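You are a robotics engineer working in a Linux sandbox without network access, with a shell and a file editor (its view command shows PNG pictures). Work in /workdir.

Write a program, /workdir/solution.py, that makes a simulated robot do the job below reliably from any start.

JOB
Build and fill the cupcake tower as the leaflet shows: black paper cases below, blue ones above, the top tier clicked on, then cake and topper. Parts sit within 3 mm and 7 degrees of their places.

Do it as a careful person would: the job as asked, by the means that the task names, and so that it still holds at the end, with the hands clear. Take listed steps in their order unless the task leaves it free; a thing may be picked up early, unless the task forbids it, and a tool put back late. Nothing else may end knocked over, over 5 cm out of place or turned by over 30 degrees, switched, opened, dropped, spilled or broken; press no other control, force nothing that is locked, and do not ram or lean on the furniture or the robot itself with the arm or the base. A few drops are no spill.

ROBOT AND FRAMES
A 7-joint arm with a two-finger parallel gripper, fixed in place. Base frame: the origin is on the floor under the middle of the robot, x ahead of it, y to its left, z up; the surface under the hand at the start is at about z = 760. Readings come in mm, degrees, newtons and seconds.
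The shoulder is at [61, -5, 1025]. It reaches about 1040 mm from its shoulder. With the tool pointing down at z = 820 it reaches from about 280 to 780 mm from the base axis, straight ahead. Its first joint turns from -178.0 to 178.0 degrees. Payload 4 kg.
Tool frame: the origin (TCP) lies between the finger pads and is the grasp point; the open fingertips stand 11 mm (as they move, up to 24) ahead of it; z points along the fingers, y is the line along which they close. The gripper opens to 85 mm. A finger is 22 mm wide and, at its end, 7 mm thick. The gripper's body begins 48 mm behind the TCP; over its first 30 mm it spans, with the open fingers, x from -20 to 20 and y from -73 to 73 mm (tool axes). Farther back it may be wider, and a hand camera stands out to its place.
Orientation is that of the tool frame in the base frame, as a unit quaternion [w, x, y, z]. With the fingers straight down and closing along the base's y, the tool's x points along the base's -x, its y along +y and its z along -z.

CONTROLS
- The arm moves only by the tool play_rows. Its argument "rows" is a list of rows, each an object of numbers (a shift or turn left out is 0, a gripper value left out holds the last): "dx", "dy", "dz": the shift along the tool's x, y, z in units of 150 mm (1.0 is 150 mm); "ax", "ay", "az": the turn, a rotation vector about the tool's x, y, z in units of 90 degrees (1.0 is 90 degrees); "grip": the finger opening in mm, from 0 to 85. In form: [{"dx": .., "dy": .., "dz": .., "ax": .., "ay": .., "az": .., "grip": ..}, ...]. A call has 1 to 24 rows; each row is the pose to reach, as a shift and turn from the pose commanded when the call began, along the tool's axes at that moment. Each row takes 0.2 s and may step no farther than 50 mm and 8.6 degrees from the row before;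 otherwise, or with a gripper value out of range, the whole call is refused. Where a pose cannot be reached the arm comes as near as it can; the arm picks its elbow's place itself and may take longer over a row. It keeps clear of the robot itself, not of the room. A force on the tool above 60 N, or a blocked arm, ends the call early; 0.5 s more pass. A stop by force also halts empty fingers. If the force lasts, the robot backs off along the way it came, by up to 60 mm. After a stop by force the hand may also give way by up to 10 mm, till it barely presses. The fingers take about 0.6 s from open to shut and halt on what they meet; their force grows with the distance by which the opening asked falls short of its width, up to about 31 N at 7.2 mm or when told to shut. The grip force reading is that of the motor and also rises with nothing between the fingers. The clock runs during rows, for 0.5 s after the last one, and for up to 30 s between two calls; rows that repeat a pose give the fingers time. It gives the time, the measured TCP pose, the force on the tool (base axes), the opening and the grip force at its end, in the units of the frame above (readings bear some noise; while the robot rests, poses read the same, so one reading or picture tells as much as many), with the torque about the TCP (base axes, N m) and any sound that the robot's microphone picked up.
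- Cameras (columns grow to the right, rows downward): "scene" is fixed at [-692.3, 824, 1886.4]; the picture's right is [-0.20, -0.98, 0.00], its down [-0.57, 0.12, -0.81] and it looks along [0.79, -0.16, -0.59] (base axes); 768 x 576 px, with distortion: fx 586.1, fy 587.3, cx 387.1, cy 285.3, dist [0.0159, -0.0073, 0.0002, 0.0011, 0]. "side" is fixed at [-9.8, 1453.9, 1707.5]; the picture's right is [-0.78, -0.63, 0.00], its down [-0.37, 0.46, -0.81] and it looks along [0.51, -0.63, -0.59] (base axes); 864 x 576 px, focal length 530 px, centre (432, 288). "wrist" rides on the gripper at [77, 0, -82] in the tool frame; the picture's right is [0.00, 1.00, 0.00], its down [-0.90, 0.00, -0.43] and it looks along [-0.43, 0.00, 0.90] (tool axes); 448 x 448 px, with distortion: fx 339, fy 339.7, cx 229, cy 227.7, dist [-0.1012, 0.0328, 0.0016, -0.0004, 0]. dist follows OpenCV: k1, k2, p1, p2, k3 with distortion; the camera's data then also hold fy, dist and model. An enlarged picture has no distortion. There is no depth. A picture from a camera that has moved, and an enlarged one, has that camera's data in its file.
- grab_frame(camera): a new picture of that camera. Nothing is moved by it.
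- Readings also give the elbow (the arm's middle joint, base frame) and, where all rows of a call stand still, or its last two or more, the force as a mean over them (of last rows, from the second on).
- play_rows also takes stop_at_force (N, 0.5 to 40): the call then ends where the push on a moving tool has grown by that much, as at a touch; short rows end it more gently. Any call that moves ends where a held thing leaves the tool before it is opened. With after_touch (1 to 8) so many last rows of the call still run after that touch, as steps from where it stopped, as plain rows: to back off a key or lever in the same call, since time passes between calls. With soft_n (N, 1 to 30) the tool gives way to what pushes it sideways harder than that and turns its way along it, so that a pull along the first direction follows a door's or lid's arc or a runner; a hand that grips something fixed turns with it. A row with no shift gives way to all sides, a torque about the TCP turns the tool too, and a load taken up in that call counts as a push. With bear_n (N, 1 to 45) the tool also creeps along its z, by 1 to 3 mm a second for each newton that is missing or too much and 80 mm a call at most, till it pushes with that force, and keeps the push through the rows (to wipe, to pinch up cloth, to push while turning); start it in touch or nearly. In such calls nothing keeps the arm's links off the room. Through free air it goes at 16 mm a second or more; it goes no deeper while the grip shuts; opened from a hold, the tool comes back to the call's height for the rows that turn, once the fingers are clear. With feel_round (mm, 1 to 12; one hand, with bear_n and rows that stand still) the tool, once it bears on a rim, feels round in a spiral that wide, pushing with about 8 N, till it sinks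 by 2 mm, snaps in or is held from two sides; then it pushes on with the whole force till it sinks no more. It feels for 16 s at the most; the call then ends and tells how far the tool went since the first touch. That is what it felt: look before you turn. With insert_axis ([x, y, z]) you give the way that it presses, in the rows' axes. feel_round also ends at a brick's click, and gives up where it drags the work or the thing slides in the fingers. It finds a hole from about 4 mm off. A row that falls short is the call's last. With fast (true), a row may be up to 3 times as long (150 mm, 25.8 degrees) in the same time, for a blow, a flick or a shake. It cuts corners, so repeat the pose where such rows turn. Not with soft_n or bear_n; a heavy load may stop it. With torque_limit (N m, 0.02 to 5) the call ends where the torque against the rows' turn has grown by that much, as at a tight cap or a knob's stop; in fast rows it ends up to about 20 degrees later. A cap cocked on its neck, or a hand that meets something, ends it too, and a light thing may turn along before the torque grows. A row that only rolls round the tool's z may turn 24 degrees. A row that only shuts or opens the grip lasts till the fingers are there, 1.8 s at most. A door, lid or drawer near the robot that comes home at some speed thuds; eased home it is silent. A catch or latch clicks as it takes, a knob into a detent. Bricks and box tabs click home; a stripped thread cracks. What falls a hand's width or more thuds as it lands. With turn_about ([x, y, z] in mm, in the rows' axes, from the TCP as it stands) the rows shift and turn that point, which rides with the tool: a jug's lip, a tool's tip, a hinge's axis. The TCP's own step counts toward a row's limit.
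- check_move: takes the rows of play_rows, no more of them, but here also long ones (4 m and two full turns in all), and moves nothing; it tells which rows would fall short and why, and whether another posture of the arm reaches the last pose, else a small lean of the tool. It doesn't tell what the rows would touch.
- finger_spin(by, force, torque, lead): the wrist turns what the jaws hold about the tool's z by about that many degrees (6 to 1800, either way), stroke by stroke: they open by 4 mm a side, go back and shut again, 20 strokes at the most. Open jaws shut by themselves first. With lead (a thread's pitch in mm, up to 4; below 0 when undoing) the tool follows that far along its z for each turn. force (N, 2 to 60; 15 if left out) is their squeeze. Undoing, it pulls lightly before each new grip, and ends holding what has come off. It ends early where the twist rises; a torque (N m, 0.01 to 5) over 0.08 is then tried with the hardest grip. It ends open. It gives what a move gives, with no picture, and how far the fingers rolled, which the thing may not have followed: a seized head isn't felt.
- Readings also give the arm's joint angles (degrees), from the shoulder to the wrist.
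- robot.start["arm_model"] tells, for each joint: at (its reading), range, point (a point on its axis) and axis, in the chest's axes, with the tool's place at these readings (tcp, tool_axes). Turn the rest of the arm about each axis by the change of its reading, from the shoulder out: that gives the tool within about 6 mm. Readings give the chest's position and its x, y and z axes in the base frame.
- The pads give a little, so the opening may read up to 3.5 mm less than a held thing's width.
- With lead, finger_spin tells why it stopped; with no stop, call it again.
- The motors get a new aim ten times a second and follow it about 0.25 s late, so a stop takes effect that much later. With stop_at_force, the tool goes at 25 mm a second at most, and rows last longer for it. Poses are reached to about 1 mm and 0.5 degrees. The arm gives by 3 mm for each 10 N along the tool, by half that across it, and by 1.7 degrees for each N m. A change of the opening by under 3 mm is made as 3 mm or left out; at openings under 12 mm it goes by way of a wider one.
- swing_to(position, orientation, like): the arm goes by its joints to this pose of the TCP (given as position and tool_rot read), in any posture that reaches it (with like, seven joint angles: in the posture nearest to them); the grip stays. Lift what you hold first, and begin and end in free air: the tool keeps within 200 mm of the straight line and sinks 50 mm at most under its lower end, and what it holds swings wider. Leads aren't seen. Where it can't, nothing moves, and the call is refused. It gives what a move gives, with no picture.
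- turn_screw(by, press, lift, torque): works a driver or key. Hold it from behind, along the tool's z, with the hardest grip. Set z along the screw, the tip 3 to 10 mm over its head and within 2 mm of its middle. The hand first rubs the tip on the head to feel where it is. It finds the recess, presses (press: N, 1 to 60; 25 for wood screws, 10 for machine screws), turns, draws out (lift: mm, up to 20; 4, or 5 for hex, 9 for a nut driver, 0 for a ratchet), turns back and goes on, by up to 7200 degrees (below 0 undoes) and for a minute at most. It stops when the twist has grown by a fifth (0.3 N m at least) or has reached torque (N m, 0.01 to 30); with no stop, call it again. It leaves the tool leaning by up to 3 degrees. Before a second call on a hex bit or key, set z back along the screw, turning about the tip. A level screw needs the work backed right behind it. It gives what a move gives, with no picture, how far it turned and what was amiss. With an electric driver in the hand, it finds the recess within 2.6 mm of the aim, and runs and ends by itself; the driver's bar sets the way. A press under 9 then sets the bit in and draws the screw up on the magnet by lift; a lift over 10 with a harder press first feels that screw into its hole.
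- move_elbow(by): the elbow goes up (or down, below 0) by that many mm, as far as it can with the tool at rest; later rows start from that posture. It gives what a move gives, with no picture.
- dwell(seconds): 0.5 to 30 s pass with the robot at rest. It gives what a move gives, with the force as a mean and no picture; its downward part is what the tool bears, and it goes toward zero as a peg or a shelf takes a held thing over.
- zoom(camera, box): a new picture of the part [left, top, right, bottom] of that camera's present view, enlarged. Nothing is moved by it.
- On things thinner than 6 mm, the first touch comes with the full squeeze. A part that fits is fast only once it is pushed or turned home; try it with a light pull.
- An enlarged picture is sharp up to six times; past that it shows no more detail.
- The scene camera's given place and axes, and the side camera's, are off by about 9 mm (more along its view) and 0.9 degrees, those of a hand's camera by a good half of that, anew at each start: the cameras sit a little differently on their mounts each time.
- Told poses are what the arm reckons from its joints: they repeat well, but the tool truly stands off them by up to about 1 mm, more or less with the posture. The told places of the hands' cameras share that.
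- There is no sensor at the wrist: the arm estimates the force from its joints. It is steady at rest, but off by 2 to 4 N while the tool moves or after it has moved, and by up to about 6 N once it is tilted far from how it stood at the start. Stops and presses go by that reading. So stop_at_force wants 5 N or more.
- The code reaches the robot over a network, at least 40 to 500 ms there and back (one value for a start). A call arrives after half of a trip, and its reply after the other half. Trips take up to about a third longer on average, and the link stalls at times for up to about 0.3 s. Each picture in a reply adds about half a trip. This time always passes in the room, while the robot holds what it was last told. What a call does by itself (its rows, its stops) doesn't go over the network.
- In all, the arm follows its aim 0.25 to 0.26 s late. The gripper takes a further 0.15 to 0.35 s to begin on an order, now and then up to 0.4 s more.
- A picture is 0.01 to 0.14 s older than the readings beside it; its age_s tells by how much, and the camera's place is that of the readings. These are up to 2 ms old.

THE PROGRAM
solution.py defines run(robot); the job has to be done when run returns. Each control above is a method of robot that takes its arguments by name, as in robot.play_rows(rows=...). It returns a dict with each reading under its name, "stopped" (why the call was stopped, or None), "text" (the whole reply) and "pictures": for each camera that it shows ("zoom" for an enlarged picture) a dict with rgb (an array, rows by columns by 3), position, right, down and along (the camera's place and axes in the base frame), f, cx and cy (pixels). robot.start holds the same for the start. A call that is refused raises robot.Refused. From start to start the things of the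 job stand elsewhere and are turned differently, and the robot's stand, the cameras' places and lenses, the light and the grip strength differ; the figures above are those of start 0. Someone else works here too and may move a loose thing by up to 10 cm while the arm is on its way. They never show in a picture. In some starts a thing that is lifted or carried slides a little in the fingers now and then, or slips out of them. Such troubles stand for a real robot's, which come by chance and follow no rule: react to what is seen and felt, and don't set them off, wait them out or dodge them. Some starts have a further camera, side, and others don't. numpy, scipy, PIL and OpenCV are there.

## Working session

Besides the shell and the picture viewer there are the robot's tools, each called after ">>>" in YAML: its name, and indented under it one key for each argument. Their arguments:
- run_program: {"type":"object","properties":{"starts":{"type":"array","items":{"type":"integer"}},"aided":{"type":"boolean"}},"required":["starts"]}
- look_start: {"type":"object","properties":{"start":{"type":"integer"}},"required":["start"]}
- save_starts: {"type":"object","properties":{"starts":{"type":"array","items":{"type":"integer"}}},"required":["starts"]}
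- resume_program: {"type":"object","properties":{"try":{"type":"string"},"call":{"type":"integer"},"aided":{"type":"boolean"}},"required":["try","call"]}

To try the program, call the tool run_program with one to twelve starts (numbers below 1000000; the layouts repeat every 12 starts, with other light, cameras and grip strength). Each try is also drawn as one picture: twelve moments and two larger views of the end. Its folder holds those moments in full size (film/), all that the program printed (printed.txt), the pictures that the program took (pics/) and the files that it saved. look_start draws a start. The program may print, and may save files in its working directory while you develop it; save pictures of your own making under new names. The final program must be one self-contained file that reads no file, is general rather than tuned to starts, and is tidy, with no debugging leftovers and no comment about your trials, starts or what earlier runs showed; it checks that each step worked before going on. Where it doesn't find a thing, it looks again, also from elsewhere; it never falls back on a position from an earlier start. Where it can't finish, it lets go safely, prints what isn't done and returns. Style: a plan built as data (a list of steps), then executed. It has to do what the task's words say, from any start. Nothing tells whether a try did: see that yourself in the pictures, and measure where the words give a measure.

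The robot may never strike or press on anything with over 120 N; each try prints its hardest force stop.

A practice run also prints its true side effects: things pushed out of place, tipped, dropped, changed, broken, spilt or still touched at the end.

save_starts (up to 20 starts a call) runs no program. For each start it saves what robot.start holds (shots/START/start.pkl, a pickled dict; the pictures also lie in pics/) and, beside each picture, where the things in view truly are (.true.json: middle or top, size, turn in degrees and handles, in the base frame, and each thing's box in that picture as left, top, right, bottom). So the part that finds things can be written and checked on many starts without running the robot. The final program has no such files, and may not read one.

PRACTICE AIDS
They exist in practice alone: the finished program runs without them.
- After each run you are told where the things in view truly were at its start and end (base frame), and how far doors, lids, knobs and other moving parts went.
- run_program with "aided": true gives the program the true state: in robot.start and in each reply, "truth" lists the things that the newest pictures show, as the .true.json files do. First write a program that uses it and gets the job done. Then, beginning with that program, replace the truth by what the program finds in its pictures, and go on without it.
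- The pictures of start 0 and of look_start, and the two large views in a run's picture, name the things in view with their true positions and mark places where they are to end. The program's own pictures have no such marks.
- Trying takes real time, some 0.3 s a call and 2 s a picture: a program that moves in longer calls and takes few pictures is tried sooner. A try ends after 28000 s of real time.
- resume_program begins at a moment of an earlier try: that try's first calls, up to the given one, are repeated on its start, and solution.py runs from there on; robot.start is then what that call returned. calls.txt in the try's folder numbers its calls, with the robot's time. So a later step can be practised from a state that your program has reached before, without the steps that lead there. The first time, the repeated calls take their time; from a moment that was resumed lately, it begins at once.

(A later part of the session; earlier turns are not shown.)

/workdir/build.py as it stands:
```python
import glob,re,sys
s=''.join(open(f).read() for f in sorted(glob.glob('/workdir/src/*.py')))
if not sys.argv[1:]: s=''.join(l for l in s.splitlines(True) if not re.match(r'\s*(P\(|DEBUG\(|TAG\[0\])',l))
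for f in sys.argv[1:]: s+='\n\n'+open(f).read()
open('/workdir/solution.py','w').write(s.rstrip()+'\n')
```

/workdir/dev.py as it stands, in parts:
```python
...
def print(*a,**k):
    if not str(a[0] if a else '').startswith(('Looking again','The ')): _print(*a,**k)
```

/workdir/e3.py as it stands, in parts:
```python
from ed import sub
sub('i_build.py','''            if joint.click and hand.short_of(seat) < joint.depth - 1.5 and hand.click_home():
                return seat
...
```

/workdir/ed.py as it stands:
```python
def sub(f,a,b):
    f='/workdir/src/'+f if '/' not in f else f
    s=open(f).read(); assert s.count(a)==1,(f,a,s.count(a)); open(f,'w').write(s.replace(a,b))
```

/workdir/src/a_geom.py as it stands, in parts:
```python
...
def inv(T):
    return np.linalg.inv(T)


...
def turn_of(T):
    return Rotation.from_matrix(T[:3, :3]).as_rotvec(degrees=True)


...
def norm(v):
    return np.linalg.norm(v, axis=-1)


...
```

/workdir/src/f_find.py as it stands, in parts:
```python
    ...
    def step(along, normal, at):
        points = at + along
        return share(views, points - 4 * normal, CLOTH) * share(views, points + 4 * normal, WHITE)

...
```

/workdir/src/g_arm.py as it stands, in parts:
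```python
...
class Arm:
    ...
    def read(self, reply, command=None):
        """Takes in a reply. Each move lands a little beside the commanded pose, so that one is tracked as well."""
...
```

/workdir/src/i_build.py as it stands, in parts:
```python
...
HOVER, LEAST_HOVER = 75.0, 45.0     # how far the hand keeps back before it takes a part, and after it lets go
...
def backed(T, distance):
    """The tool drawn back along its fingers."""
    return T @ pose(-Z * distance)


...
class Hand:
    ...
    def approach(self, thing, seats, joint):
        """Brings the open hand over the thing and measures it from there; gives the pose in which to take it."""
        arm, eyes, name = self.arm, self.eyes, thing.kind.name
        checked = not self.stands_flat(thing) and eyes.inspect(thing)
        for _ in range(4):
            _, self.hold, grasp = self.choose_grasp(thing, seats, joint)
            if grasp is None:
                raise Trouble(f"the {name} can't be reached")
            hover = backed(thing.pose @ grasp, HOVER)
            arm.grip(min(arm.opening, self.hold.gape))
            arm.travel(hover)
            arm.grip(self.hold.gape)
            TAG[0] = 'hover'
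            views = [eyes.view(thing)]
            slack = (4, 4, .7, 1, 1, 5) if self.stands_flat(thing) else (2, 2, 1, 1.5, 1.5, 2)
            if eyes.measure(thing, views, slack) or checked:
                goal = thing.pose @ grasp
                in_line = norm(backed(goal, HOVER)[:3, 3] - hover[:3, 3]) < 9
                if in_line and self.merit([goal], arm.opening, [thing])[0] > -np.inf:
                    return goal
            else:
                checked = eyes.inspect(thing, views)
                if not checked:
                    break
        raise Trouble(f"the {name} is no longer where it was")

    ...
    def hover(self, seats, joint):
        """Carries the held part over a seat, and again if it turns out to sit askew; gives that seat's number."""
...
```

```bash
cd /workdir && cat dev.py | head -70; cat exp7.py
```

```text
# ---- development helpers (not part of the final program)
import pickle, time as _time
_LOG=[]
def P(*a):
    with open('log.txt','a') as f: f.write(' '.join(str(x) for x in a)+'\n')
class Spy:
    """logs every call and keeps the pictures"""
    def __init__(s,robot): s._r=robot; s.start=robot.start; s.Refused=robot.Refused; s.state=robot.start; s.truth=robot.start.get('truth'); s.n=0
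    def __getattr__(s,name):
        def call(**kw):
            r=getattr(s._r,name)(**kw); s.n+=1
            if r.get('truth'): s.truth=r['truth']
            if 'position' in r:
                s.state=r
                extra=[l for l in r['text'].split('\n') if l.split(':')[0] not in ('clock','position','tool_rot','ft_force','ft_torque','opening','grip_force','joint angles','elbow','chest position','chest axes') and not l.startswith('joints allow')]
                o={k:v for k,v in kw.items() if k!='rows'}
                g=kw['rows'][-1].get('grip') if 'rows' in kw else None
                P('  #%d'%s.n,name[:4],len(kw.get('rows',[])),'g=%.1f'%g if g is not None else '',o or '',r['clock'],r['position'],'j',[int(round(x)) for x in r['joint angles']],'F',r['ft_force'],'o',r['opening'],r['grip_force'],r['stopped'] or '',extra or '')
            elif r['pictures']:
                pic=list(r['pictures'].values())[0]
                _LOG.append(dict(n=s.n,tag=TAG[0],pic=pic,state={k:v for k,v in s.state.items() if k not in('pictures','truth','arm_model')},truth=r.get('truth')))
                P('  #%d'%s.n,'pic',len(_LOG)-1,TAG[0],kw.get('box'))
            else: P('  #%d'%s.n,name,r['text'][:200])
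            return r
        return call
    def save(s): pickle.dump(_LOG,open('log.pkl','wb'))
TAG=['']
def sh(T): return f'{T[:3,3].round(1)} y{bearing(T[:3,0]):.1f} t{tilt_of(T):.1f}'
def DEBUG(what,name,T,T0,met,rt):
    D=inv(T0)@T; P(what,name[-12:],sh(T),'d',(T[:3,3]-T0[:3,3]).round(1),turn_of(T@inv(T0)).round(1),'met %.2f rate %.2f'%(met,rt))
def dump(b): pickle.dump(dict(mount=b.eyes.mount,white=b.eyes.white,table=b.room.table,cloth=b.room.cloth,things=[(t.kind.name,t.pose) for t in b.room.things]),open('state.pkl','wb'))
KINDS={k.name:k for k in (BOTTOM,MIDDLE,TOP,CAKE,RED_PILLAR,BLUE_PILLAR,TOPPER,CHOCOLATE,VANILLA)}
_SNAPS={}
def snap(b,i):
    """the builder's state before step i, for resume_program"""
    r=b.robot; th=b.room.things
    _SNAPS[i]=dict(n=r.n,mount=b.eyes.mount,white=b.eyes.white,table=b.room.table,level=b.room.level,cloth=None if b.room.cloth is None else b.room.cloth.astype(np.float16),
        things=[(t.kind.name,t.pose,t.seated) for t in th],done=[th.index(s.thing) if s.thing else None for s in b.plan],
        start={k:v for k,v in r.start.items() if k in('arm_model','chest position')},wrist={k:(v if k!='rgb' else v.shape) for k,v in b.eyes.wrist.items()})
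    pickle.dump(_SNAPS,open('snaps.pkl','wb'))
def restore(robot,S):
    robot.start=dict(robot.start,**S['start']); robot.start['pictures']={'wrist':dict(S['wrist'],rgb=np.zeros(S['wrist']['rgb'],np.uint8))}; robot.n=S['n']
    b=Builder(robot,make_plan()); b.eyes.mount,b.eyes.white=S['mount'],S['white']; b.room.table,b.room.level,b.room.cloth=S['table'],S['level'],S['cloth'].astype(float)
    b.room.things=[Thing(KINDS[n],T,s) for n,T,s in S['things']]
    for s,k in zip(b.plan,S['done']): s.thing=None if k is None else b.room.things[k]
    return b
_print=print
def print(*a,**k):
    if not str(a[0] if a else '').startswith(('Looking again','The ')): _print(*a,**k)
SKIP=(); RESUME=None; LAST=99
def run(robot):
    robot=Spy(robot)
    if RESUME:
        import base64,zlib
        first,S=pickle.loads(zlib.decompress(base64.b64decode(RESUME))); b=restore(robot,S); dump(b)
    else: first,b=0,Builder(robot,make_plan())
    try:
        for i,step in enumerate(b.plan):
            if i<first or i in SKIP or i>LAST: continue
            snap(b,i); P('=== step',i,step.kind.name,'call',robot.n); f=b.carry_out(step)
            if i==0: dump(b)
            if f: b.hand.let_go(); P('FAILED',f); print('FAILED',i,f); break
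        else: print('DONE')
    finally: robot.save()
```

```bash
cd /workdir && d=runs/065_start350 && sed -n 430,560p $d/log.txt | cut -c1-210
```

```text
=== step 13 cupcake in a blue case call 306
merits [-inf]
  #307 play 16   689.6 [70.5, 729.7, 923.6] j [89, 60, -25, 37, 40, 78, 112] F [-1.9, 3.4, 0.0] o 85.3 0.0  
  #308 pic 80 after [185, 170, 301, 286]
  #309 check_move every row is in reach
  #310 play 22   696.0 [131.5, 724.1, 923.8] j [80, 55, -13, 44, 13, 68, 3] F [-0.9, 1.3, -0.4] o 85.3 0.1  
  #311 play 22   701.5 [193.9, 717.2, 925.1] j [74, 57, 2, 40, -17, 72, -103] F [-1.3, 0.1, -1.4] o 85.3 0.1  
  #312 play 3   703.0 [203.1, 716.3, 924.9] j [73, 58, 4, 39, -21, 74, -118] F [-2.1, 0.3, 0.1] o 85.3 0.0  
  #313 pic 81 after [181, 168, 297, 284]
measure  a blue case [164.  772.8 776.8] y143.3 t80.5 d [-0.   0.2 -0.2] [-0.6  0.7  0.1] met 0.79 rate 0.94
  #314 play 4 g=65.0  706.7 [203.2, 716.3, 925.0] j [73, 58, 4, 39, -21, 74, -118] F [-2.3, -0.2, 0.5] o 65.2 0.0  ['mean force: [-2.24, -0.27, 0.45]']
  #315 play 4   709.5 [137.4, 764.8, 924.7] j [88, 59, 11, 36, -10, 68, -123] F [-2.6, 1.7, -2.2] o 65.2 0.1  
  #316 check_move every row is in reach
  #317 play 2   711.9 [137.3, 764.6, 868.3] j [88, 61, 11, 42, -10, 60, -122] F [-1.6, 0.8, -1.2] o 65.2 0.0  
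  #318 pic 82 hover [158, 130, 328, 300]
measure  a blue case [164.3 772.3 777.2] y-163.0 t80.4 d [ 0.3 -0.4  0.4] [-11.3   9.8   2.4] met 0.83 rate 0.97
  #319 play 2   713.9 [138.5, 770.8, 849.4] j [88, 63, 11, 41, -10, 59, -122] F [-2.5, 1.0, -1.1] o 65.2 0.0  
  #320 play 5  {'stop_at_force': 7} 717.0 [141.8, 786.6, 796.1] j [87, 69, 11, 37, -11, 57, -122] F [-2.2, 1.2, 0.5] o 65.2 0.0  
  #321 play 20 g=40.7  722.3 [141.6, 786.8, 797.1] j [87, 69, 11, 37, -11, 57, -122] F [-1.8, 1.2, 1.5] o 40.0 1.8  ['mean force: [-1.93, 1.1, 1.43]']
  #322 play 4   724.7 [141.2, 787.1, 824.0] j [87, 68, 11, 35, -10, 60, -123] F [-0.8, 0.4, -0.4] o 40.0 2.3  
  #323 check_move every row is in reach
  #324 play 4   727.0 [141.4, 787.2, 892.7] j [87, 65, 12, 28, -10, 70, -124] F [-1.1, 1.2, -1.0] o 40.0 1.7  
  #325 check_move every row is in reach
  #326 play 13   730.9 [163.9, 583.8, 894.3] j [64, 42, -14, 77, -9, 55, -50] F [-2.3, -0.4, -1.9] o 40.0 2.1  
  #327 play 4   732.7 [166.0, 584.0, 830.1] j [64, 47, -14, 81, -9, 46, -48] F [-0.9, -0.5, -0.8] o 40.0 1.9  
  #328 pic 83 load [100, 152, 396, 448]
load  a blue case [28.6 -0.4 16.4] y84.0 t88.5 d [-1.1 -0.4  0.7] [-0.   1.5 -0.4] met 0.95 rate 0.00
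  #329 play 2  {'stop_at_force': 8} 735.1 [166.6, 584.1, 811.1] j [63, 49, -14, 81, -9, 45, -47] F [-0.7, 0.3, -0.7] o 40.0 2.1  
  #330 play 1  {'stop_at_force': 6} 736.2 [166.8, 583.1, 806.0] j [62, 50, -15, 81, -10, 45, -46] F [-2.0, -0.5, -1.0] o 40.0 1.7  
short -1.4583668817850821
  #331 play 4 g=57.0  738.3 [166.5, 583.2, 806.0] j [62, 50, -14, 81, -10, 45, -46] F [-1.9, -0.5, -0.9] o 57.5 0.1  ['mean force: [-1.94, -0.5, -0.83]']
  #332 play 7   740.6 [185.7, 569.0, 877.6] j [60, 44, -15, 79, -10, 54, -46] F [-2.1, 0.5, -1.4] o 57.5 0.1  
merits [-inf]
  #333 play 2   742.3 [185.2, 568.9, 934.7] j [60, 40, -15, 75, -10, 61, -48] F [-1.4, 0.1, -0.6] o 57.5 0.1  
  #334 play 22   747.7 [123.8, 547.8, 934.8] j [64, 35, -34, 87, 29, 54, 32] F [-0.5, 0.8, -0.7] o 57.5 0.1  
  #335 play 14   751.5 [84.2, 533.3, 933.9] j [70, 37, -44, 90, 50, 64, 84] F [-1.9, 2.2, 0.8] o 57.5 0.0  
  #336 play 4 g=85.0  753.6 [84.7, 533.5, 934.0] j [70, 37, -44, 90, 50, 64, 84] F [-1.4, 3.3, 0.5] o 85.3 0.1  ['mean force: [-1.46, 3.28, 0.56]']
  #337 pic 84 load [181, 170, 297, 286]
  #338 move 0  {'by': 200} 756.5 [84.7, 533.1, 934.4] j [89, 31, -12, 91, 30, 54, 99] F [-1.9, 0.5, 0.1] o 85.3 0.1  ['out of reach, approached as far as the arm can: row 1']
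  #339 check_move every row is in reach
  #340 play 22   762.2 [147.3, 522.5, 934.4] j [88, 27, 10, 96, -6, 44, 13] F [-2.0, -0.2, -0.3] o 85.3 0.1  
  #341 play 22   767.5 [209.3, 511.5, 934.4] j [86, 31, 33, 94, -40, 57, -75] F [-0.2, 0.5, -1.1] o 85.3 0.0  
  #342 play 3   769.0 [218.5, 510.0, 934.6] j [85, 33, 35, 92, -43, 60, -88] F [-1.7, -0.2, -0.7] o 85.3 0.0  
  #343 pic 85 load [182, 169, 298, 285]
measure  a blue case [189.6 596.6 785.6] y168.9 t81.4 d [ 1.  -0.2 -1.2] [ 4.5  1.2 -1.5] met 0.84 rate 0.89
  #344 play 4 g=65.0  772.3 [218.4, 510.0, 934.9] j [85, 32, 35, 92, -43, 60, -88] F [-1.6, -0.1, -0.6] o 65.2 0.1  ['mean force: [-1.69, -0.02, -0.66]']
  #345 move 0  {'by': 200} 773.8 [217.7, 509.8, 934.5] j [82, 32, 30, 92, -40, 59, -90] F [-0.5, 0.3, 0.4] o 65.2 0.1  ['out of reach, approached as far as the arm can: row 1']
  #346 check_move every row is in reach
  #347 play 21   780.9 [91.0, 562.9, 935.5] j [111, 44, -4, 88, 63, 72, -130] F [-2.5, 1.1, -0.5] o 65.2 0.1  
  #348 check_move every row is in reach
  #349 play 3   782.8 [91.4, 562.1, 841.9] j [112, 54, -2, 91, 66, 66, -141] F [-2.9, 1.8, -1.0] o 65.2 0.1  
  #350 pic 86 hover [159, 134, 325, 300]
measure  a blue case [189.6 596.6 785.7] y137.8 t82.0 d [-0.   0.   0.2] [13.3  3.9 -2.2] met 0.94 rate 0.94
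  #351 play 2   784.9 [106.4, 567.3, 828.6] j [111, 55, -1, 91, 68, 64, -142] F [-1.8, 1.9, -0.7] o 65.2 0.1  
  #352 play 5  {'stop_at_force': 7} 788.0 [150.7, 582.2, 798.6] j [108, 59, 2, 91, 72, 59, -143] F [-1.6, 1.9, -1.5] o 65.2 0.0  
  #353 play 20 g=40.7  793.3 [149.9, 583.0, 798.5] j [108, 59, 1, 90, 71, 59, -143] F [-1.9, 1.2, -0.7] o 40.5 1.7  ['mean force: [-2.02, 1.15, -0.83]']
  #354 play 4   795.0 [149.5, 582.8, 826.8] j [107, 56, 1, 90, 70, 61, -140] F [-4.0, 0.6, 0.4] o 40.5 1.5  
  #355 check_move every row is in reach
  #356 play 4   797.3 [149.2, 582.4, 893.8] j [107, 48, 0, 90, 67, 64, -132] F [-1.2, 0.8, -3.1] o 40.5 1.0  
  #357 check_move every row is in reach
  #358 play 14   801.5 [166.3, 597.6, 893.5] j [55, 60, -38, 51, 7, 82, -79] F [-0.1, -0.5, -2.4] o 40.5 1.1  
  #359 play 3   803.0 [166.8, 598.7, 837.7] j [55, 64, -36, 54, 7, 76, -77] F [0.7, 0.8, -0.4] o 40.5 1.4  
  #360 pic 87 load [102, 154, 394, 446]
load  a blue case [12.9 -0.9 41.9] y112.3 t153.2 d [-0.1 -0.8  0. ] [-28.9   0.9 -58.6] met 0.91 rate 0.00
  #361 play 2   805.4 [167.0, 596.7, 837.5] j [53, 62, -36, 58, 5, 71, -81] F [-1.9, 0.2, -2.1] o 40.5 0.7  
  #362 pic 88 load [101, 155, 391, 445]
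load  a blue case [12.9 -0.5 41.9] y112.9 t153.4 d [-0.   0.4  0. ] [-0.2 -0.1  0.5] met 0.94 rate 0.00
  #363 play 2  {'stop_at_force': 8} 807.7 [166.1, 597.3, 816.0] j [53, 64, -37, 59, 7, 69, -81] F [-0.5, -0.2, -0.3] o 40.5 1.4  
  #364 play 1  {'stop_at_force': 6} 808.9 [166.3, 597.2, 811.7] j [53, 64, -37, 60, 7, 68, -80] F [-0.7, -0.1, -1.2] o 40.0 1.0  
short -0.8104067205048295
  #365 play 4 g=57.0  811.2 [166.7, 597.1, 811.7] j [53, 64, -37, 59, 7, 68, -80] F [-0.9, -2.2, -2.1] o 56.8 0.1  ['mean force: [-1.23, -1.76, -1.94]']
  #366 play 7   813.5 [200.8, 594.4, 879.0] j [51, 61, -37, 52, 6, 79, -79] F [0.2, -0.7, -0.1] o 56.8 0.1  
merits [43.2]
  #367 move 0  {'by': 200} 816.1 [200.3, 594.3, 878.8] j [61, 57, -10, 53, -17, 80, -67] F [-1.3, 1.2, -1.8] o 56.8 0.1  ['out of reach, approached as far as the arm can: row 1']
  #368 play 13   819.6 [159.9, 598.3, 880.2] j [87, 48, 14, 64, -12, 69, -133] F [-0.4, -0.2, -0.5] o 56.8 0.1  
  #369 play 4 g=65.0  821.7 [159.5, 598.5, 880.0] j [87, 48, 14, 64, -12, 69, -133] F [0.0, 0.6, -0.3] o 64.8 0.1  ['mean force: [0.08, 0.55, -0.19]']
  #370 pic 89 hover [156, 137, 330, 311]
measure  a blue case [160.9 599.4 769.1] y162.9 t0.5 d [ 1.3  1.3 -0.2] [  0.5  -0.2 -77.1] met 0.98 rate 0.84
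  #371 play 13   826.3 [160.3, 599.1, 860.2] j [110, 78, 99, 67, -82, 102, -175] F [-3.0, 0.6, 0.3] o 64.8 0.0  ['out of reach, approached as far as the arm can: row 13 (row 13: joint 7 at its end (1 is at the 
  #372 play 5  {'stop_at_force': 7} 827.9 [159.5, 599.1, 847.8] j [110, 84, 107, 68, -90, 108, -175] F [-1.6, 0.7, 0.4] o 64.8 0.0  ['out of reach, approached as far as the arm can: row 2 (row 2: joint 7 at its
  #373 play 4  {'stop_at_force': 7} 829.1 [157.6, 598.6, 840.2] j [110, 84, 106, 68, -90, 107, -175] F [-1.6, 0.5, -0.3] o 64.8 0.1  ['out of reach, approached as far as the arm can: row 1 (row 1: joint 7 at it
  #374 play 3  {'stop_at_force': 7} 830.2 [156.9, 598.5, 836.3] j [110, 84, 106, 68, -90, 106, -175] F [-2.4, 0.3, -1.0] o 64.8 0.0  ['out of reach, approached as far as the arm can: row 1 (row 1: joint 7 at it
  #375 play 3  {'stop_at_force': 7} 831.3 [157.0, 598.8, 831.9] j [110, 85, 106, 69, -91, 106, -175] F [-1.3, 0.1, -1.9] o 64.8 0.0  ['out of reach, approached as far as the arm can: row 1 (row 1: joint 7 at it
  #376 play 4   832.4 [156.5, 597.9, 834.7] j [111, 84, 105, 69, -89, 105, -175] F [-1.0, 0.2, -1.4] o 64.8 0.1  ['out of reach, approached as far as the arm can: row 1 (row 1: joint 7 at its end (1 is at the s
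TROUBLE the fingers met something on their way to the cupcake in a blue case
  #377 move 0  {'by': 200} 833.8 [156.5, 597.8, 834.6] j [111, 82, 100, 69, -86, 102, -175] F [-1.5, -0.2, -3.0] o 64.8 0.1  ['out of reach, approached as far as the arm can: row 1']
  #378 check_move would fall short: row 2, 3, 4, 5, 6, 7, 8, 9 (row 2: joint 7 at its end (1 is at the shoulder); short by 31.0 mm and 0.0 degrees; another posture of the arm reaches the last pose)
  #379 play 9   835.6 [155.2, 597.0, 867.4] j [110, 80, 104, 67, -85, 106, -175] F [-1.7, 1.0, -1.9] o 64.8 0.1  ['out of reach, approached as far as the arm can: row 2 (row 2: joint 7 at its end (1 is at the s
TROUBLE the arm was stopped on its way: it fell short
  #380 move 0  {'by': 200} 836.9 [155.3, 597.0, 867.4] j [110, 80, 104, 67, -85, 106, -175] F [-1.7, 1.0, -1.9] o 64.8 0.0  ['out of reach, approached as far as the arm can: row 1']
  #381 check_move would fall short: row 2, 3, 4, 5, 6, 7, 8 (row 2: joint 6, 7 at its end (1 is at the shoulder); short by 32.0 mm and 1.0 degrees; another posture of the arm reaches the last pose)
  #382 play 8   838.6 [153.6, 593.8, 898.4] j [109, 82, 115, 65, -93, 115, -175] F [-0.8, 0.5, 0.0] o 64.8 0.0  ['out of reach, approached as far as the arm can: row 2 (row 2: joint 6, 7 at its end (1 is at the
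TROUBLE the arm was stopped on its way: it fell short
  #383 move 0  {'by': 200} 840.3 [153.4, 593.9, 898.7] j [110, 76, 104, 65, -83, 107, -175] F [-0.8, -0.1, -1.1] o 64.8 0.0  ['out of reach, approached as far as the arm can: row 1']
  #384 check_move every row is in reach
  #385 play 17   845.1 [524.2, 287.7, 1120.8] j [53, 41, 70, 52, -50, 109, -82] F [-4.3, 1.2, -0.9] o 64.8 0.0  
  #386 play 4 g=85.0  847.2 [524.0, 287.8, 1120.7] j [54, 41, 70, 52, -50, 108, -82] F [-3.8, 1.3, 0.2] o 84.8 0.1  ['mean force: [-3.76, 1.26, 0.14]']
  #387 pic 90 recover [0, 0, 448, 448]
  #388 move 0  {'by': 200} 850.4 [523.8, 288.5, 1120.8] j [43, 33, 36, 51, -29, 100, -93] F [-3.0, -1.2, -0.7] o 84.8 0.0  ['out of reach, approached as far as the arm can: row 1']
  #389 play 22   855.7 [440.6, 374.1, 1120.1] j [50, 28, 9, 57, -4, 91, 11] F [-2.1, 1.5, -0.8] o 84.8 0.0  
  #390 play 19   860.4 [369.5, 448.5, 1120.2] j [55, 32, -11, 51, 15, 96, 100] F [0.5, 1.5, -1.3] o 84.8 0.1  
  #391 pic 91 recover [0, 0, 448, 448]
measure middle tier [493.5 411.5 857.9] y46.5 t0.2 d [ 0.2 -0.3 -0.5] [-0.  -0.1  0.2] met 0.86 rate 0.49
  #392 play 22   867.4 [452.1, 383.9, 1077.7] j [50, 26, 12, 68, -8, 77, -1] F [-1.7, 2.5, -3.5] o 84.8 0.0  
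  #393 play 22   872.7 [534.6, 320.5, 1035.6] j [44, 31, 34, 73, -36, 75, -97] F [-1.4, 1.1, -1.5] o 84.8 0.2  
  #394 play 1   873.7 [537.7, 317.7, 1033.5] j [44, 32, 34, 73, -37, 76, -101] F [-2.1, -1.0, -1.8] o 84.8 0.1  
  #395 pic 92 recover [181, 170, 297, 286]
  #396 play 16   878.6 [561.3, 373.3, 1052.8] j [39, 54, 22, 20, -22, 111, -46] F [-2.1, 0.7, -2.7] o 84.8 0.0  
  #397 pic 93 recover [134, 133, 256, 255]
measure  a blue case [544.1 413.5 860.6] y11.1 t5.8 d [-1.5  0.7 -2.3] [ 4.9  3.6 54.2] met 0.23 rate 0.24
measure  a blue case [544.  414.1 860.4] y8.9 t5.9 d [-1.6  1.3 -2.5] [ 4.4  4.2 52. ] met 0.23 rate 0.24
  #398 play 14   884.2 [219.0, 619.5, 1068.1] j [82, 51, 22, 24, -13, 104, -66] F [-0.5, -0.7, -2.2] o 84.8 0.0  
  #399 pic 94 survey [0, 0, 448, 448]
  #400 check_move every row is in reach
  #401 play 8   887.8 [433.5, 483.4, 1066.5] j [64, 44, 28, 40, -14, 97, -62] F [-0.8, 0.8, -1.5] o 84.8 0.1  
  #402 pic 95 survey [0, 0, 448, 448]
  #403 play 11   892.4 [639.6, 226.1, 1068.9] j [33, 47, 32, 34, -18, 100, -62] F [-2.3, 2.6, -1.7] o 84.8 0.0  
  #404 pic 96 survey [0, 0, 448, 448]
  #405 play 8   895.7 [699.8, 6.4, 1066.7] j [10, 52, 35, 24, -23, 106, -64] F [-1.5, 2.0, -1.1] o 84.8 0.0  
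  #406 pic 97 survey [0, 0, 448, 448]
  #407 play 22   901.6 [690.4, 108.6, 1066.8] j [11, 52, 14, 22, -15, 106, 52] F [-1.5, -1.1, -0.3] o 84.8 0.1  
  #408 play 4   904.0 [688.8, 126.5, 1066.6] j [12, 52, 15, 22, -17, 106, 74] F [-2.1, -1.5, -0.9] o 84.8 0.2  
  #409 pic 98 survey [0, 0, 448, 448]
  #410 play 8   907.2 [579.0, 342.7, 1066.3] j [34, 46, 10, 34, -12, 99, 73] F [-3.1, 1.3, -2.3] o 84.8 0.1  
  #411 pic 99 survey [0, 0, 448, 448]
  #412 play 11   910.9 [321.5, 551.2, 1067.0] j [63, 43, 3, 38, -7, 97, 72] F [-1.4, 0.1, 2.1] o 84.8 0.0  
  #413 pic 100 survey [0, 0, 448, 448]
  #414 play 8   914.1 [98.4, 638.3, 1067.5] j [84, 51, 0, 22, -5, 104, 70] F [-1.3, 2.1, -2.3] o 84.8 0.1  
  #415 pic 101 survey [0, 0, 448, 448]
survey 4 4 0
merits [43.6]
```

```bash
cd /workdir && d=runs/065_start339 && n=$(grep -n "=== step 7 " $d/log.txt | cut -d: -f1) && sed -n "$n,+75p" $d/log.txt | cut -c1-170 | grep -v "check_move"
```

```text
=== step 7 cupcake in a black case call 182
merits [-inf]
  #184 play 14   419.4 [-112.9, 714.1, 924.7] j [106, 60, -14, 35, 30, 77, 116] F [0.3, -0.2, -1.9] o 85.2 0.1  
  #185 pic 49 after [175, 167, 295, 287]
  #187 play 22   425.9 [-50.8, 724.0, 924.0] j [99, 56, 0, 42, 1, 69, 8] F [0.0, 0.0, -2.2] o 85.2 0.1  
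  #188 play 22   431.4 [11.4, 733.1, 925.2] j [91, 58, 12, 38, -26, 75, -100] F [0.1, 0.3, -1.9] o 85.2 0.1  
  #189 play 3   432.9 [20.3, 733.4, 925.1] j [90, 59, 14, 36, -29, 77, -116] F [0.8, 0.8, -0.9] o 85.2 0.0  
  #190 pic 50 after [176, 168, 294, 286]
measure a black case [-38.4 769.3 777.2] y-134.4 t79.9 d [ 0.4 -1.2  1.9] [-3.7  0.5 -1.9] met 0.68 rate 0.55
  #191 play 4 g=65.0  436.2 [19.9, 733.4, 925.1] j [90, 59, 14, 36, -29, 77, -116] F [1.1, 1.1, -0.9] o 65.3 0.0  ['mean force: [0.98, 0.94, -1.12]']
  #193 play 3   439.0 [-37.4, 768.3, 925.1] j [96, 62, 17, 30, -29, 75, -136] F [0.7, 0.5, -2.8] o 65.3 0.0  
  #195 play 2   440.8 [-37.7, 768.1, 867.4] j [98, 64, 19, 36, -32, 67, -133] F [0.9, 0.8, -2.8] o 65.3 0.0  
  #196 pic 51 hover [146, 125, 324, 303]
measure a black case [-38.9 769.3 776.8] y-135.1 t80.0 d [-0.5 -0.  -0.4] [ 0.  -0.1 -0.1] met 0.70 rate 0.78
  #197 play 2   443.0 [-42.1, 773.2, 848.3] j [98, 66, 19, 35, -32, 66, -133] F [0.9, 1.2, -1.9] o 65.3 0.1  
  #198 play 5  {'stop_at_force': 7} 446.1 [-54.1, 788.3, 797.8] j [98, 72, 19, 30, -32, 64, -135] F [1.3, 0.9, -0.9] o 65.3 0.2  
  #199 play 20 g=40.7  452.4 [-54.2, 788.3, 797.5] j [98, 72, 18, 30, -32, 64, -134] F [1.0, 0.7, -0.2] o 41.2 0.7  ['mean force: [1.23, 0.8, -0.79]']
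  #200 play 4   454.2 [-54.2, 788.2, 824.9] j [98, 71, 19, 28, -32, 67, -136] F [0.4, 0.1, -2.1] o 41.2 0.9  
  #202 play 4   456.7 [-53.7, 783.2, 893.3] j [97, 67, 19, 24, -31, 75, -139] F [0.8, 0.1, 1.1] o 41.2 0.8  
  #204 play 15   461.0 [36.0, 633.0, 893.5] j [86, 58, 7, 42, -23, 88, -59] F [0.3, -0.1, -1.4] o 41.2 0.4  
  #206 play 4   463.3 [35.2, 633.7, 830.8] j [86, 62, 7, 47, -23, 81, -57] F [0.9, 0.5, -1.4] o 41.2 0.8  
  #207 pic 52 load [80, 130, 398, 448]
load a black case [29.9  0.5 10.5] y90.3 t79.6 d [-0.1  0.4 -0.6] [29.6  0.7 -4.9] met 0.89 rate 0.00
load a black case [29.9  0.4 10.5] y90.1 t79.6 d [-0.1  0.4 -0.6] [30.1  0.6 -5.1] met 0.88 rate 0.00
  #208 play 2  {'stop_at_force': 8} 466.0 [36.0, 634.1, 809.7] j [86, 64, 6, 47, -23, 79, -56] F [0.3, 0.9, -1.7] o 41.2 0.9  
  #209 play 1  {'stop_at_force': 6} 467.2 [36.7, 633.5, 805.4] j [86, 64, 6, 48, -23, 79, -55] F [0.2, 1.6, -0.1] o 41.2 1.5  
short -1.1839090729534973
  #210 play 4 g=57.0  469.4 [36.5, 633.5, 805.4] j [86, 64, 6, 48, -23, 79, -55] F [0.2, 1.8, -0.3] o 57.2 0.0  ['mean force: [0.28, 1.72, -0.38]']
  #211 play 7   471.8 [60.1, 642.1, 876.0] j [83, 62, 6, 38, -22, 90, -58] F [-0.1, 1.7, -0.9] o 57.2 0.1  
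merits [5.4]
  #213 play 22   477.8 [8.8, 596.9, 908.9] j [89, 42, -11, 71, 9, 62, 36] F [-0.1, 1.1, -1.4] o 57.2 0.0  
  #214 play 17   482.1 [-31.6, 562.2, 934.0] j [94, 36, -24, 84, 38, 59, 96] F [0.4, 1.1, 0.1] o 57.2 0.1  
  #215 play 4 g=85.0  484.2 [-31.1, 562.5, 934.1] j [94, 36, -24, 84, 38, 59, 96] F [0.6, 1.4, 0.0] o 85.2 0.0  ['mean force: [0.39, 1.25, 0.09]']
  #216 pic 53 load [173, 167, 293, 287]
  #218 play 22   490.9 [32.1, 564.7, 934.2] j [91, 31, -3, 88, 4, 48, 5] F [1.5, -0.4, -1.3] o 85.2 0.0  
  #219 play 22   496.4 [94.9, 567.7, 934.3] j [91, 34, 21, 86, -32, 57, -83] F [-1.2, 0.7, -0.2] o 85.2 0.0  
  #220 play 3   497.9 [104.3, 568.3, 934.7] j [90, 35, 23, 85, -36, 59, -96] F [0.3, 1.1, -2.0] o 85.2 0.0  
  #221 pic 54 load [176, 168, 294, 286]
measure a black case [ 59.8 643.1 785.6] y-67.7 t80.9 d [ 0.5  1.  -1.1] [16.9  6.4 -2.4] met 0.84 rate 0.91
  #222 play 4 g=65.0  501.5 [104.2, 568.2, 934.6] j [90, 35, 23, 85, -36, 59, -96] F [0.3, 1.1, -2.0] o 65.3 0.1  ['mean force: [0.24, 1.12, -2.09]']
  #224 play 22   507.5 [40.7, 582.8, 934.4] j [97, 32, -4, 90, 24, 44, -44] F [-1.0, -1.4, -1.6] o 65.3 0.0  
  #225 play 22   513.0 [-21.5, 596.5, 934.3] j [110, 45, -17, 81, 63, 72, 34] F [-0.8, 0.8, 0.3] o 65.3 0.2  
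  #226 play 1   514.2 [-24.4, 597.2, 934.8] j [111, 46, -17, 81, 64, 73, 38] F [-0.5, -1.0, -1.5] o 65.3 0.0  
  #228 play 3   516.2 [-24.6, 598.0, 851.7] j [112, 53, -15, 83, 68, 68, 29] F [-1.7, -0.5, -1.3] o 65.3 0.1  
  #229 pic 55 hover [147, 131, 321, 305]
measure a black case [ 60.  642.5 785.5] y-67.9 t80.3 d [ 0.2 -0.6 -0. ] [16.8  6.9 -3.3] met 0.97 rate 0.75
  #230 play 2   518.5 [-11.6, 604.2, 838.8] j [110, 54, -14, 83, 69, 66, 29] F [-1.0, 0.4, 1.0] o 65.3 0.1  
  #231 play 5  {'stop_at_force': 7} 521.7 [22.7, 626.3, 801.3] j [107, 58, -12, 82, 72, 62, 28] F [-1.6, -0.5, -0.9] o 65.3 0.1  
  #232 play 20 g=40.7  524.3 [22.9, 626.2, 801.3] j [107, 58, -12, 83, 72, 61, 28] F [-1.0, -0.8, -1.2] o 41.2 1.3 stopped in row 8: the held thing left the tool; the com
  #233 play 20 g=40.7  529.2 [22.9, 626.2, 801.2] j [107, 58, -12, 83, 72, 61, 28] F [-1.1, -0.7, -1.0] o 41.2 1.3  ['mean force: [-0.97, -0.69, -1.07]']
  #234 play 4   531.0 [22.5, 626.3, 829.9] j [107, 55, -13, 83, 71, 63, 31] F [0.1, -0.4, -2.7] o 41.2 1.2  
  #236 play 5   533.6 [22.6, 626.5, 917.3] j [105, 47, -16, 80, 66, 68, 41] F [-1.3, 0.7, -1.0] o 41.2 1.4  
  #238 play 21   539.2 [357.9, 403.2, 918.2] j [22, 60, -49, 58, 12, 95, 121] F [0.6, 3.1, -3.4] o 41.2 1.6  
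  #239 play 4   541.0 [356.8, 403.8, 855.9] j [22, 65, -48, 61, 14, 88, 123] F [1.0, 0.0, -1.7] o 41.2 0.6  
  #240 pic 56 load [84, 138, 394, 448]
load a black case [-17.5  -0.4  40. ] y-109.8 t144.3 d [-0.4 -0.3  0. ] [-11.3  -0.9  16.2] met 0.76 rate 0.00
load a black case [-17.5  -0.7  40. ] y-110.0 t144.2 d [-0.5 -0.5  0. ] [-10.7  -1.   16. ] met 0.77 rate 0.00
slide -4.0 0.8
load a black case [-16.7  -0.2  39.2] y-110.0 t144.3 d [ 0.3 -0.  -0.8] [-11.5  -0.8  16.1] met 0.77 rate 0.00
load a black case [-17.5  -0.6  40. ] y-110.4 t144.2 d [-0.5 -0.4  0. ] [-10.7  -1.   15.7] met 0.78 rate 0.00
TROUBLE the cupcake in a black case can't be brought to its place
  #241 pic 57 load [84, 140, 392, 448]
load a black case [-17.5  -0.6  39.9] y-109.9 t144.2 d [-0.  -0.1 -0.1] [ 0.3 -0.1 -0.1] met 0.75 rate 0.00
```

```bash
cd /workdir && cp -r src src_bak11 && python3 - <<'E'
from ed import sub
sub('i_build.py',"""                in_line = norm(backed(goal, HOVER)[:3, 3] - hover[:3, 3]) < 9
""","""                step = inv(hover) @ backed(goal, HOVER)
                in_line = norm(step[:3, 3]) < 9 and norm(turn_of(step)) < 20
""")
E
python3 - <<'E'
import re,glob
# how often does the hover measure turn a thing by more than 20 degrees?
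import collections
c=collections.Counter(); n=collections.Counter()
for f in glob.glob('/workdir/runs/0[56]*/log.txt'):
    L=open(f).read().split('\n')
    for a,b in zip(L,L[1:]):
        if ' hover ' in a and b.startswith('measure'):
            m=re.search(r'd \[[^\]]*\] \[([^\]]*)\]',b); v=[float(x) for x in m.group(1).split()]
            t=sum(x*x for x in v)**.5; k=b[8:20]; n[k]+=1
            if t>20: c[k]+=1; print(f.split('/')[3],b[:120])
print(c,n)
E
```

```text
065_start350 measure  a blue case [160.9 599.4 769.1] y162.9 t0.5 d [ 1.3  1.3 -0.2] [  0.5  -0.2 -77.1] met 0.98 rate 0.84
056_start422 measure  a blue case [162.5 770.5 777.4] y4.1 t80.1 d [ 0.3 -1.4  1.2] [ 127.4 -108.9  -28.6] met 0.82 rate 0.98
056_start422 measure  a blue case [202.1 543.9 769.2] y179.9 t1.1 d [-1.4 -0.5 -0.1] [ -0.9  -0.7 -75.1] met 0.87 rate 0.83
065_start363 measure a black case [-39.  768.1 775.3] y-136.5 t80.1 d [-0.6  0.  -0.9] [ 18.4 -23.1  -6.2] met 0.74 rate 0.77
065_start363 measure a black case [ 65.  642.9 785.5] y-65.6 t80.8 d [-0.4 -0.3  0.9] [38.  15.2 -6.1] met 0.91 rate 0.88
065_start351 measure a black case [-37.2 769.2 776.9] y-137.5 t80.2 d [-0.3  0.8 -0.4] [-15.4  18.9   4.6] met 0.68 rate 0.81
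065_start338 measure  a blue case [189.5 597.2 784.7] y137.0 t81.9 d [ 0.3 -0.7 -0.5] [22.3  7.3 -3.5] met 0.94 rate 0.95
065_start338 measure  a blue case [203.4 546.7 768.1] y-179.3 t1.1 d [-1.3  1.5 -0.6] [ -0.3   1.2 -74.3] met 0.79 rate 0.84
065_start362 measure  a blue case [204.7 542.5 768.2] y176.5 t0.9 d [ 0.2 -2.  -0.5] [ -0.6  -0.6 -48.5] met 0.95 rate 0.88
065_start346 measure  a blue case [ 54.9 650.6 776.8] y55.1 t80.3 d [-0.7 -0.4  0.3] [ 16.  -12.3  -4.3] met 0.92 rate 0.93
056_start494 measure  a blue case [207.6 544.3 769. ] y-171.4 t0.4 d [ 1.5 -0.3 -0.3] [ -0.4  -0.  -21.4] met 0.78 rate 0.78
Counter({' a blue case': 8, 'a black case': 3}) Counter({'a black case': 315, ' a blue case': 248, 'anded pillar': 101, 'middle tier ': 50, 'top tier [80': 13, 'top tier [68': 7, 'top tier [81': 6, 'topper [425.': 6, 'top tier [72': 6, 'topper [724.': 5, 'topper [573.': 5, 'top tier [66': 4, 'topper [493.': 4, 'topper [654.': 4, 'topper [714.': 4, 'top tier [ 5': 3, 'topper [723.': 3, 'topper [651.': 3, 'topper [365.': 3, 'topper [389.': 3, 'topper [725.': 2, 'cake [477.8 ': 2, 'topper [ 415': 2, 'top tier [79': 2, 'top tier [71': 2, 'top tier [76': 2, 'topper [665.': 2, 'topper [572.': 2, 'cake [478.2 ': 2, 'top tier [67': 2, 'cake [648.  ': 2, 'cake [ 444.6': 2, 'topper [366.': 2, 'cake [412.  ': 2, 'topper [605.': 2, 'cake [654.5 ': 2, 'topper [564.': 2, 'cake [694.  ': 2, 'topper [691.': 2, 'topper [492.': 2, 'cake [486.5 ': 1, 'topper [563.': 1, 'cake [695.6 ': 1, 'cake [695.2 ': 1, 'cake [ 444.8': 1, 'cake [693.6 ': 1, 'topper [491.': 1, 'cake [479.  ': 1, 'cake [676.1 ': 1, 'topper [712.': 1, 'top tier [65': 1, 'cake [582.6 ': 1, 'cake [695.1 ': 1, 'cake [595.  ': 1, 'cake [694.6 ': 1, 'cake [694.1 ': 1, 'cake [778.1 ': 1, 'cake [410.9 ': 1, 'topper [604.':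 1, 'cake [694.8 ': 1, 'cake [608.2 ': 1, 'topper [693.': 1, 'topper [464.': 1, 'cake [569.5 ': 1, 'cake [648.4 ': 1, 'cake [476.8 ': 1, 'top tier [70': 1, 'cake [582.7 ': 1, 'cake [595.1 ': 1, 'topper [446.': 1, 'cake [570.  ': 1, 'topper [655.': 1, 'cake [487.  ': 1, 'topper [348.': 1, 'cake [487.4 ': 1, 'cake [654.2 ': 1, 'cake [694.4 ': 1, 'cake [654.6 ': 1, 'topper [715.': 1, 'cake [606.8 ': 1, 'cake [654.7 ': 1, 'topper [506.': 1, 'cake [676.5 ': 1, 'topper [713.': 1, 'topper [495.': 1, 'cake [607.7 ': 1, 'topper [692.': 1, 'topper [367.': 1, 'topper [368.': 1, 'cake [648.3 ': 1, 'cake [487.2 ': 1, 'topper [565.': 1, 'cake [695.  ': 1, 'topper [ 416': 1, 'cake [606.6 ': 1, 'cake [478.1 ': 1, 'cake [582.4 ': 1})
```

```bash
cd /workdir && grep -n "def move_to" -A14 src/*.py | cut -d- -f3- ; python3 build.py && python3 lint.py && grep -n "P(\|DEBUG\|TAG\|truth\|pickle\|open(" solution.py; wc -l solution.py; cp solution.py final_v3.py; md5sum solution.py
```

```text
src/c_kinds.py:58:    def move_to(self, T):
        """Takes a new pose. A lying cake keeps its roll: that shows poorly, and counts only once it is upright."""
        self.pose = aligned(placed(self.pose, T[:3, 3]), T[:3, 2]) if self.kind.soft and tilt_of(T) > 45 else T

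    def distance(self, points):
        """How far the points are outside it."""
        p = apply(inv(self.pose), points)
        r = np.hypot(p[..., 0], p[..., 1])
        return np.min([outside(r - radius, np.abs(p[..., 2] - (low + high) / 2) - (high - low) / 2)
                       for radius, low, high in self.kind.solids], axis=0)

    def hull(self, margin=0.0):
        """Points all over it."""
        return apply(self.pose, [r * heading(a) + Z * z for radius, low, high in self.kind.solids
                                 for r in np.arange(radius + margin, 0, -22) for z in (low, (low + high) / 2, high + margin)
once []
undefined set()
long []
1780 solution.py
c3e00fe31a1fbc564f36e68c7f69eccb  solution.py
```

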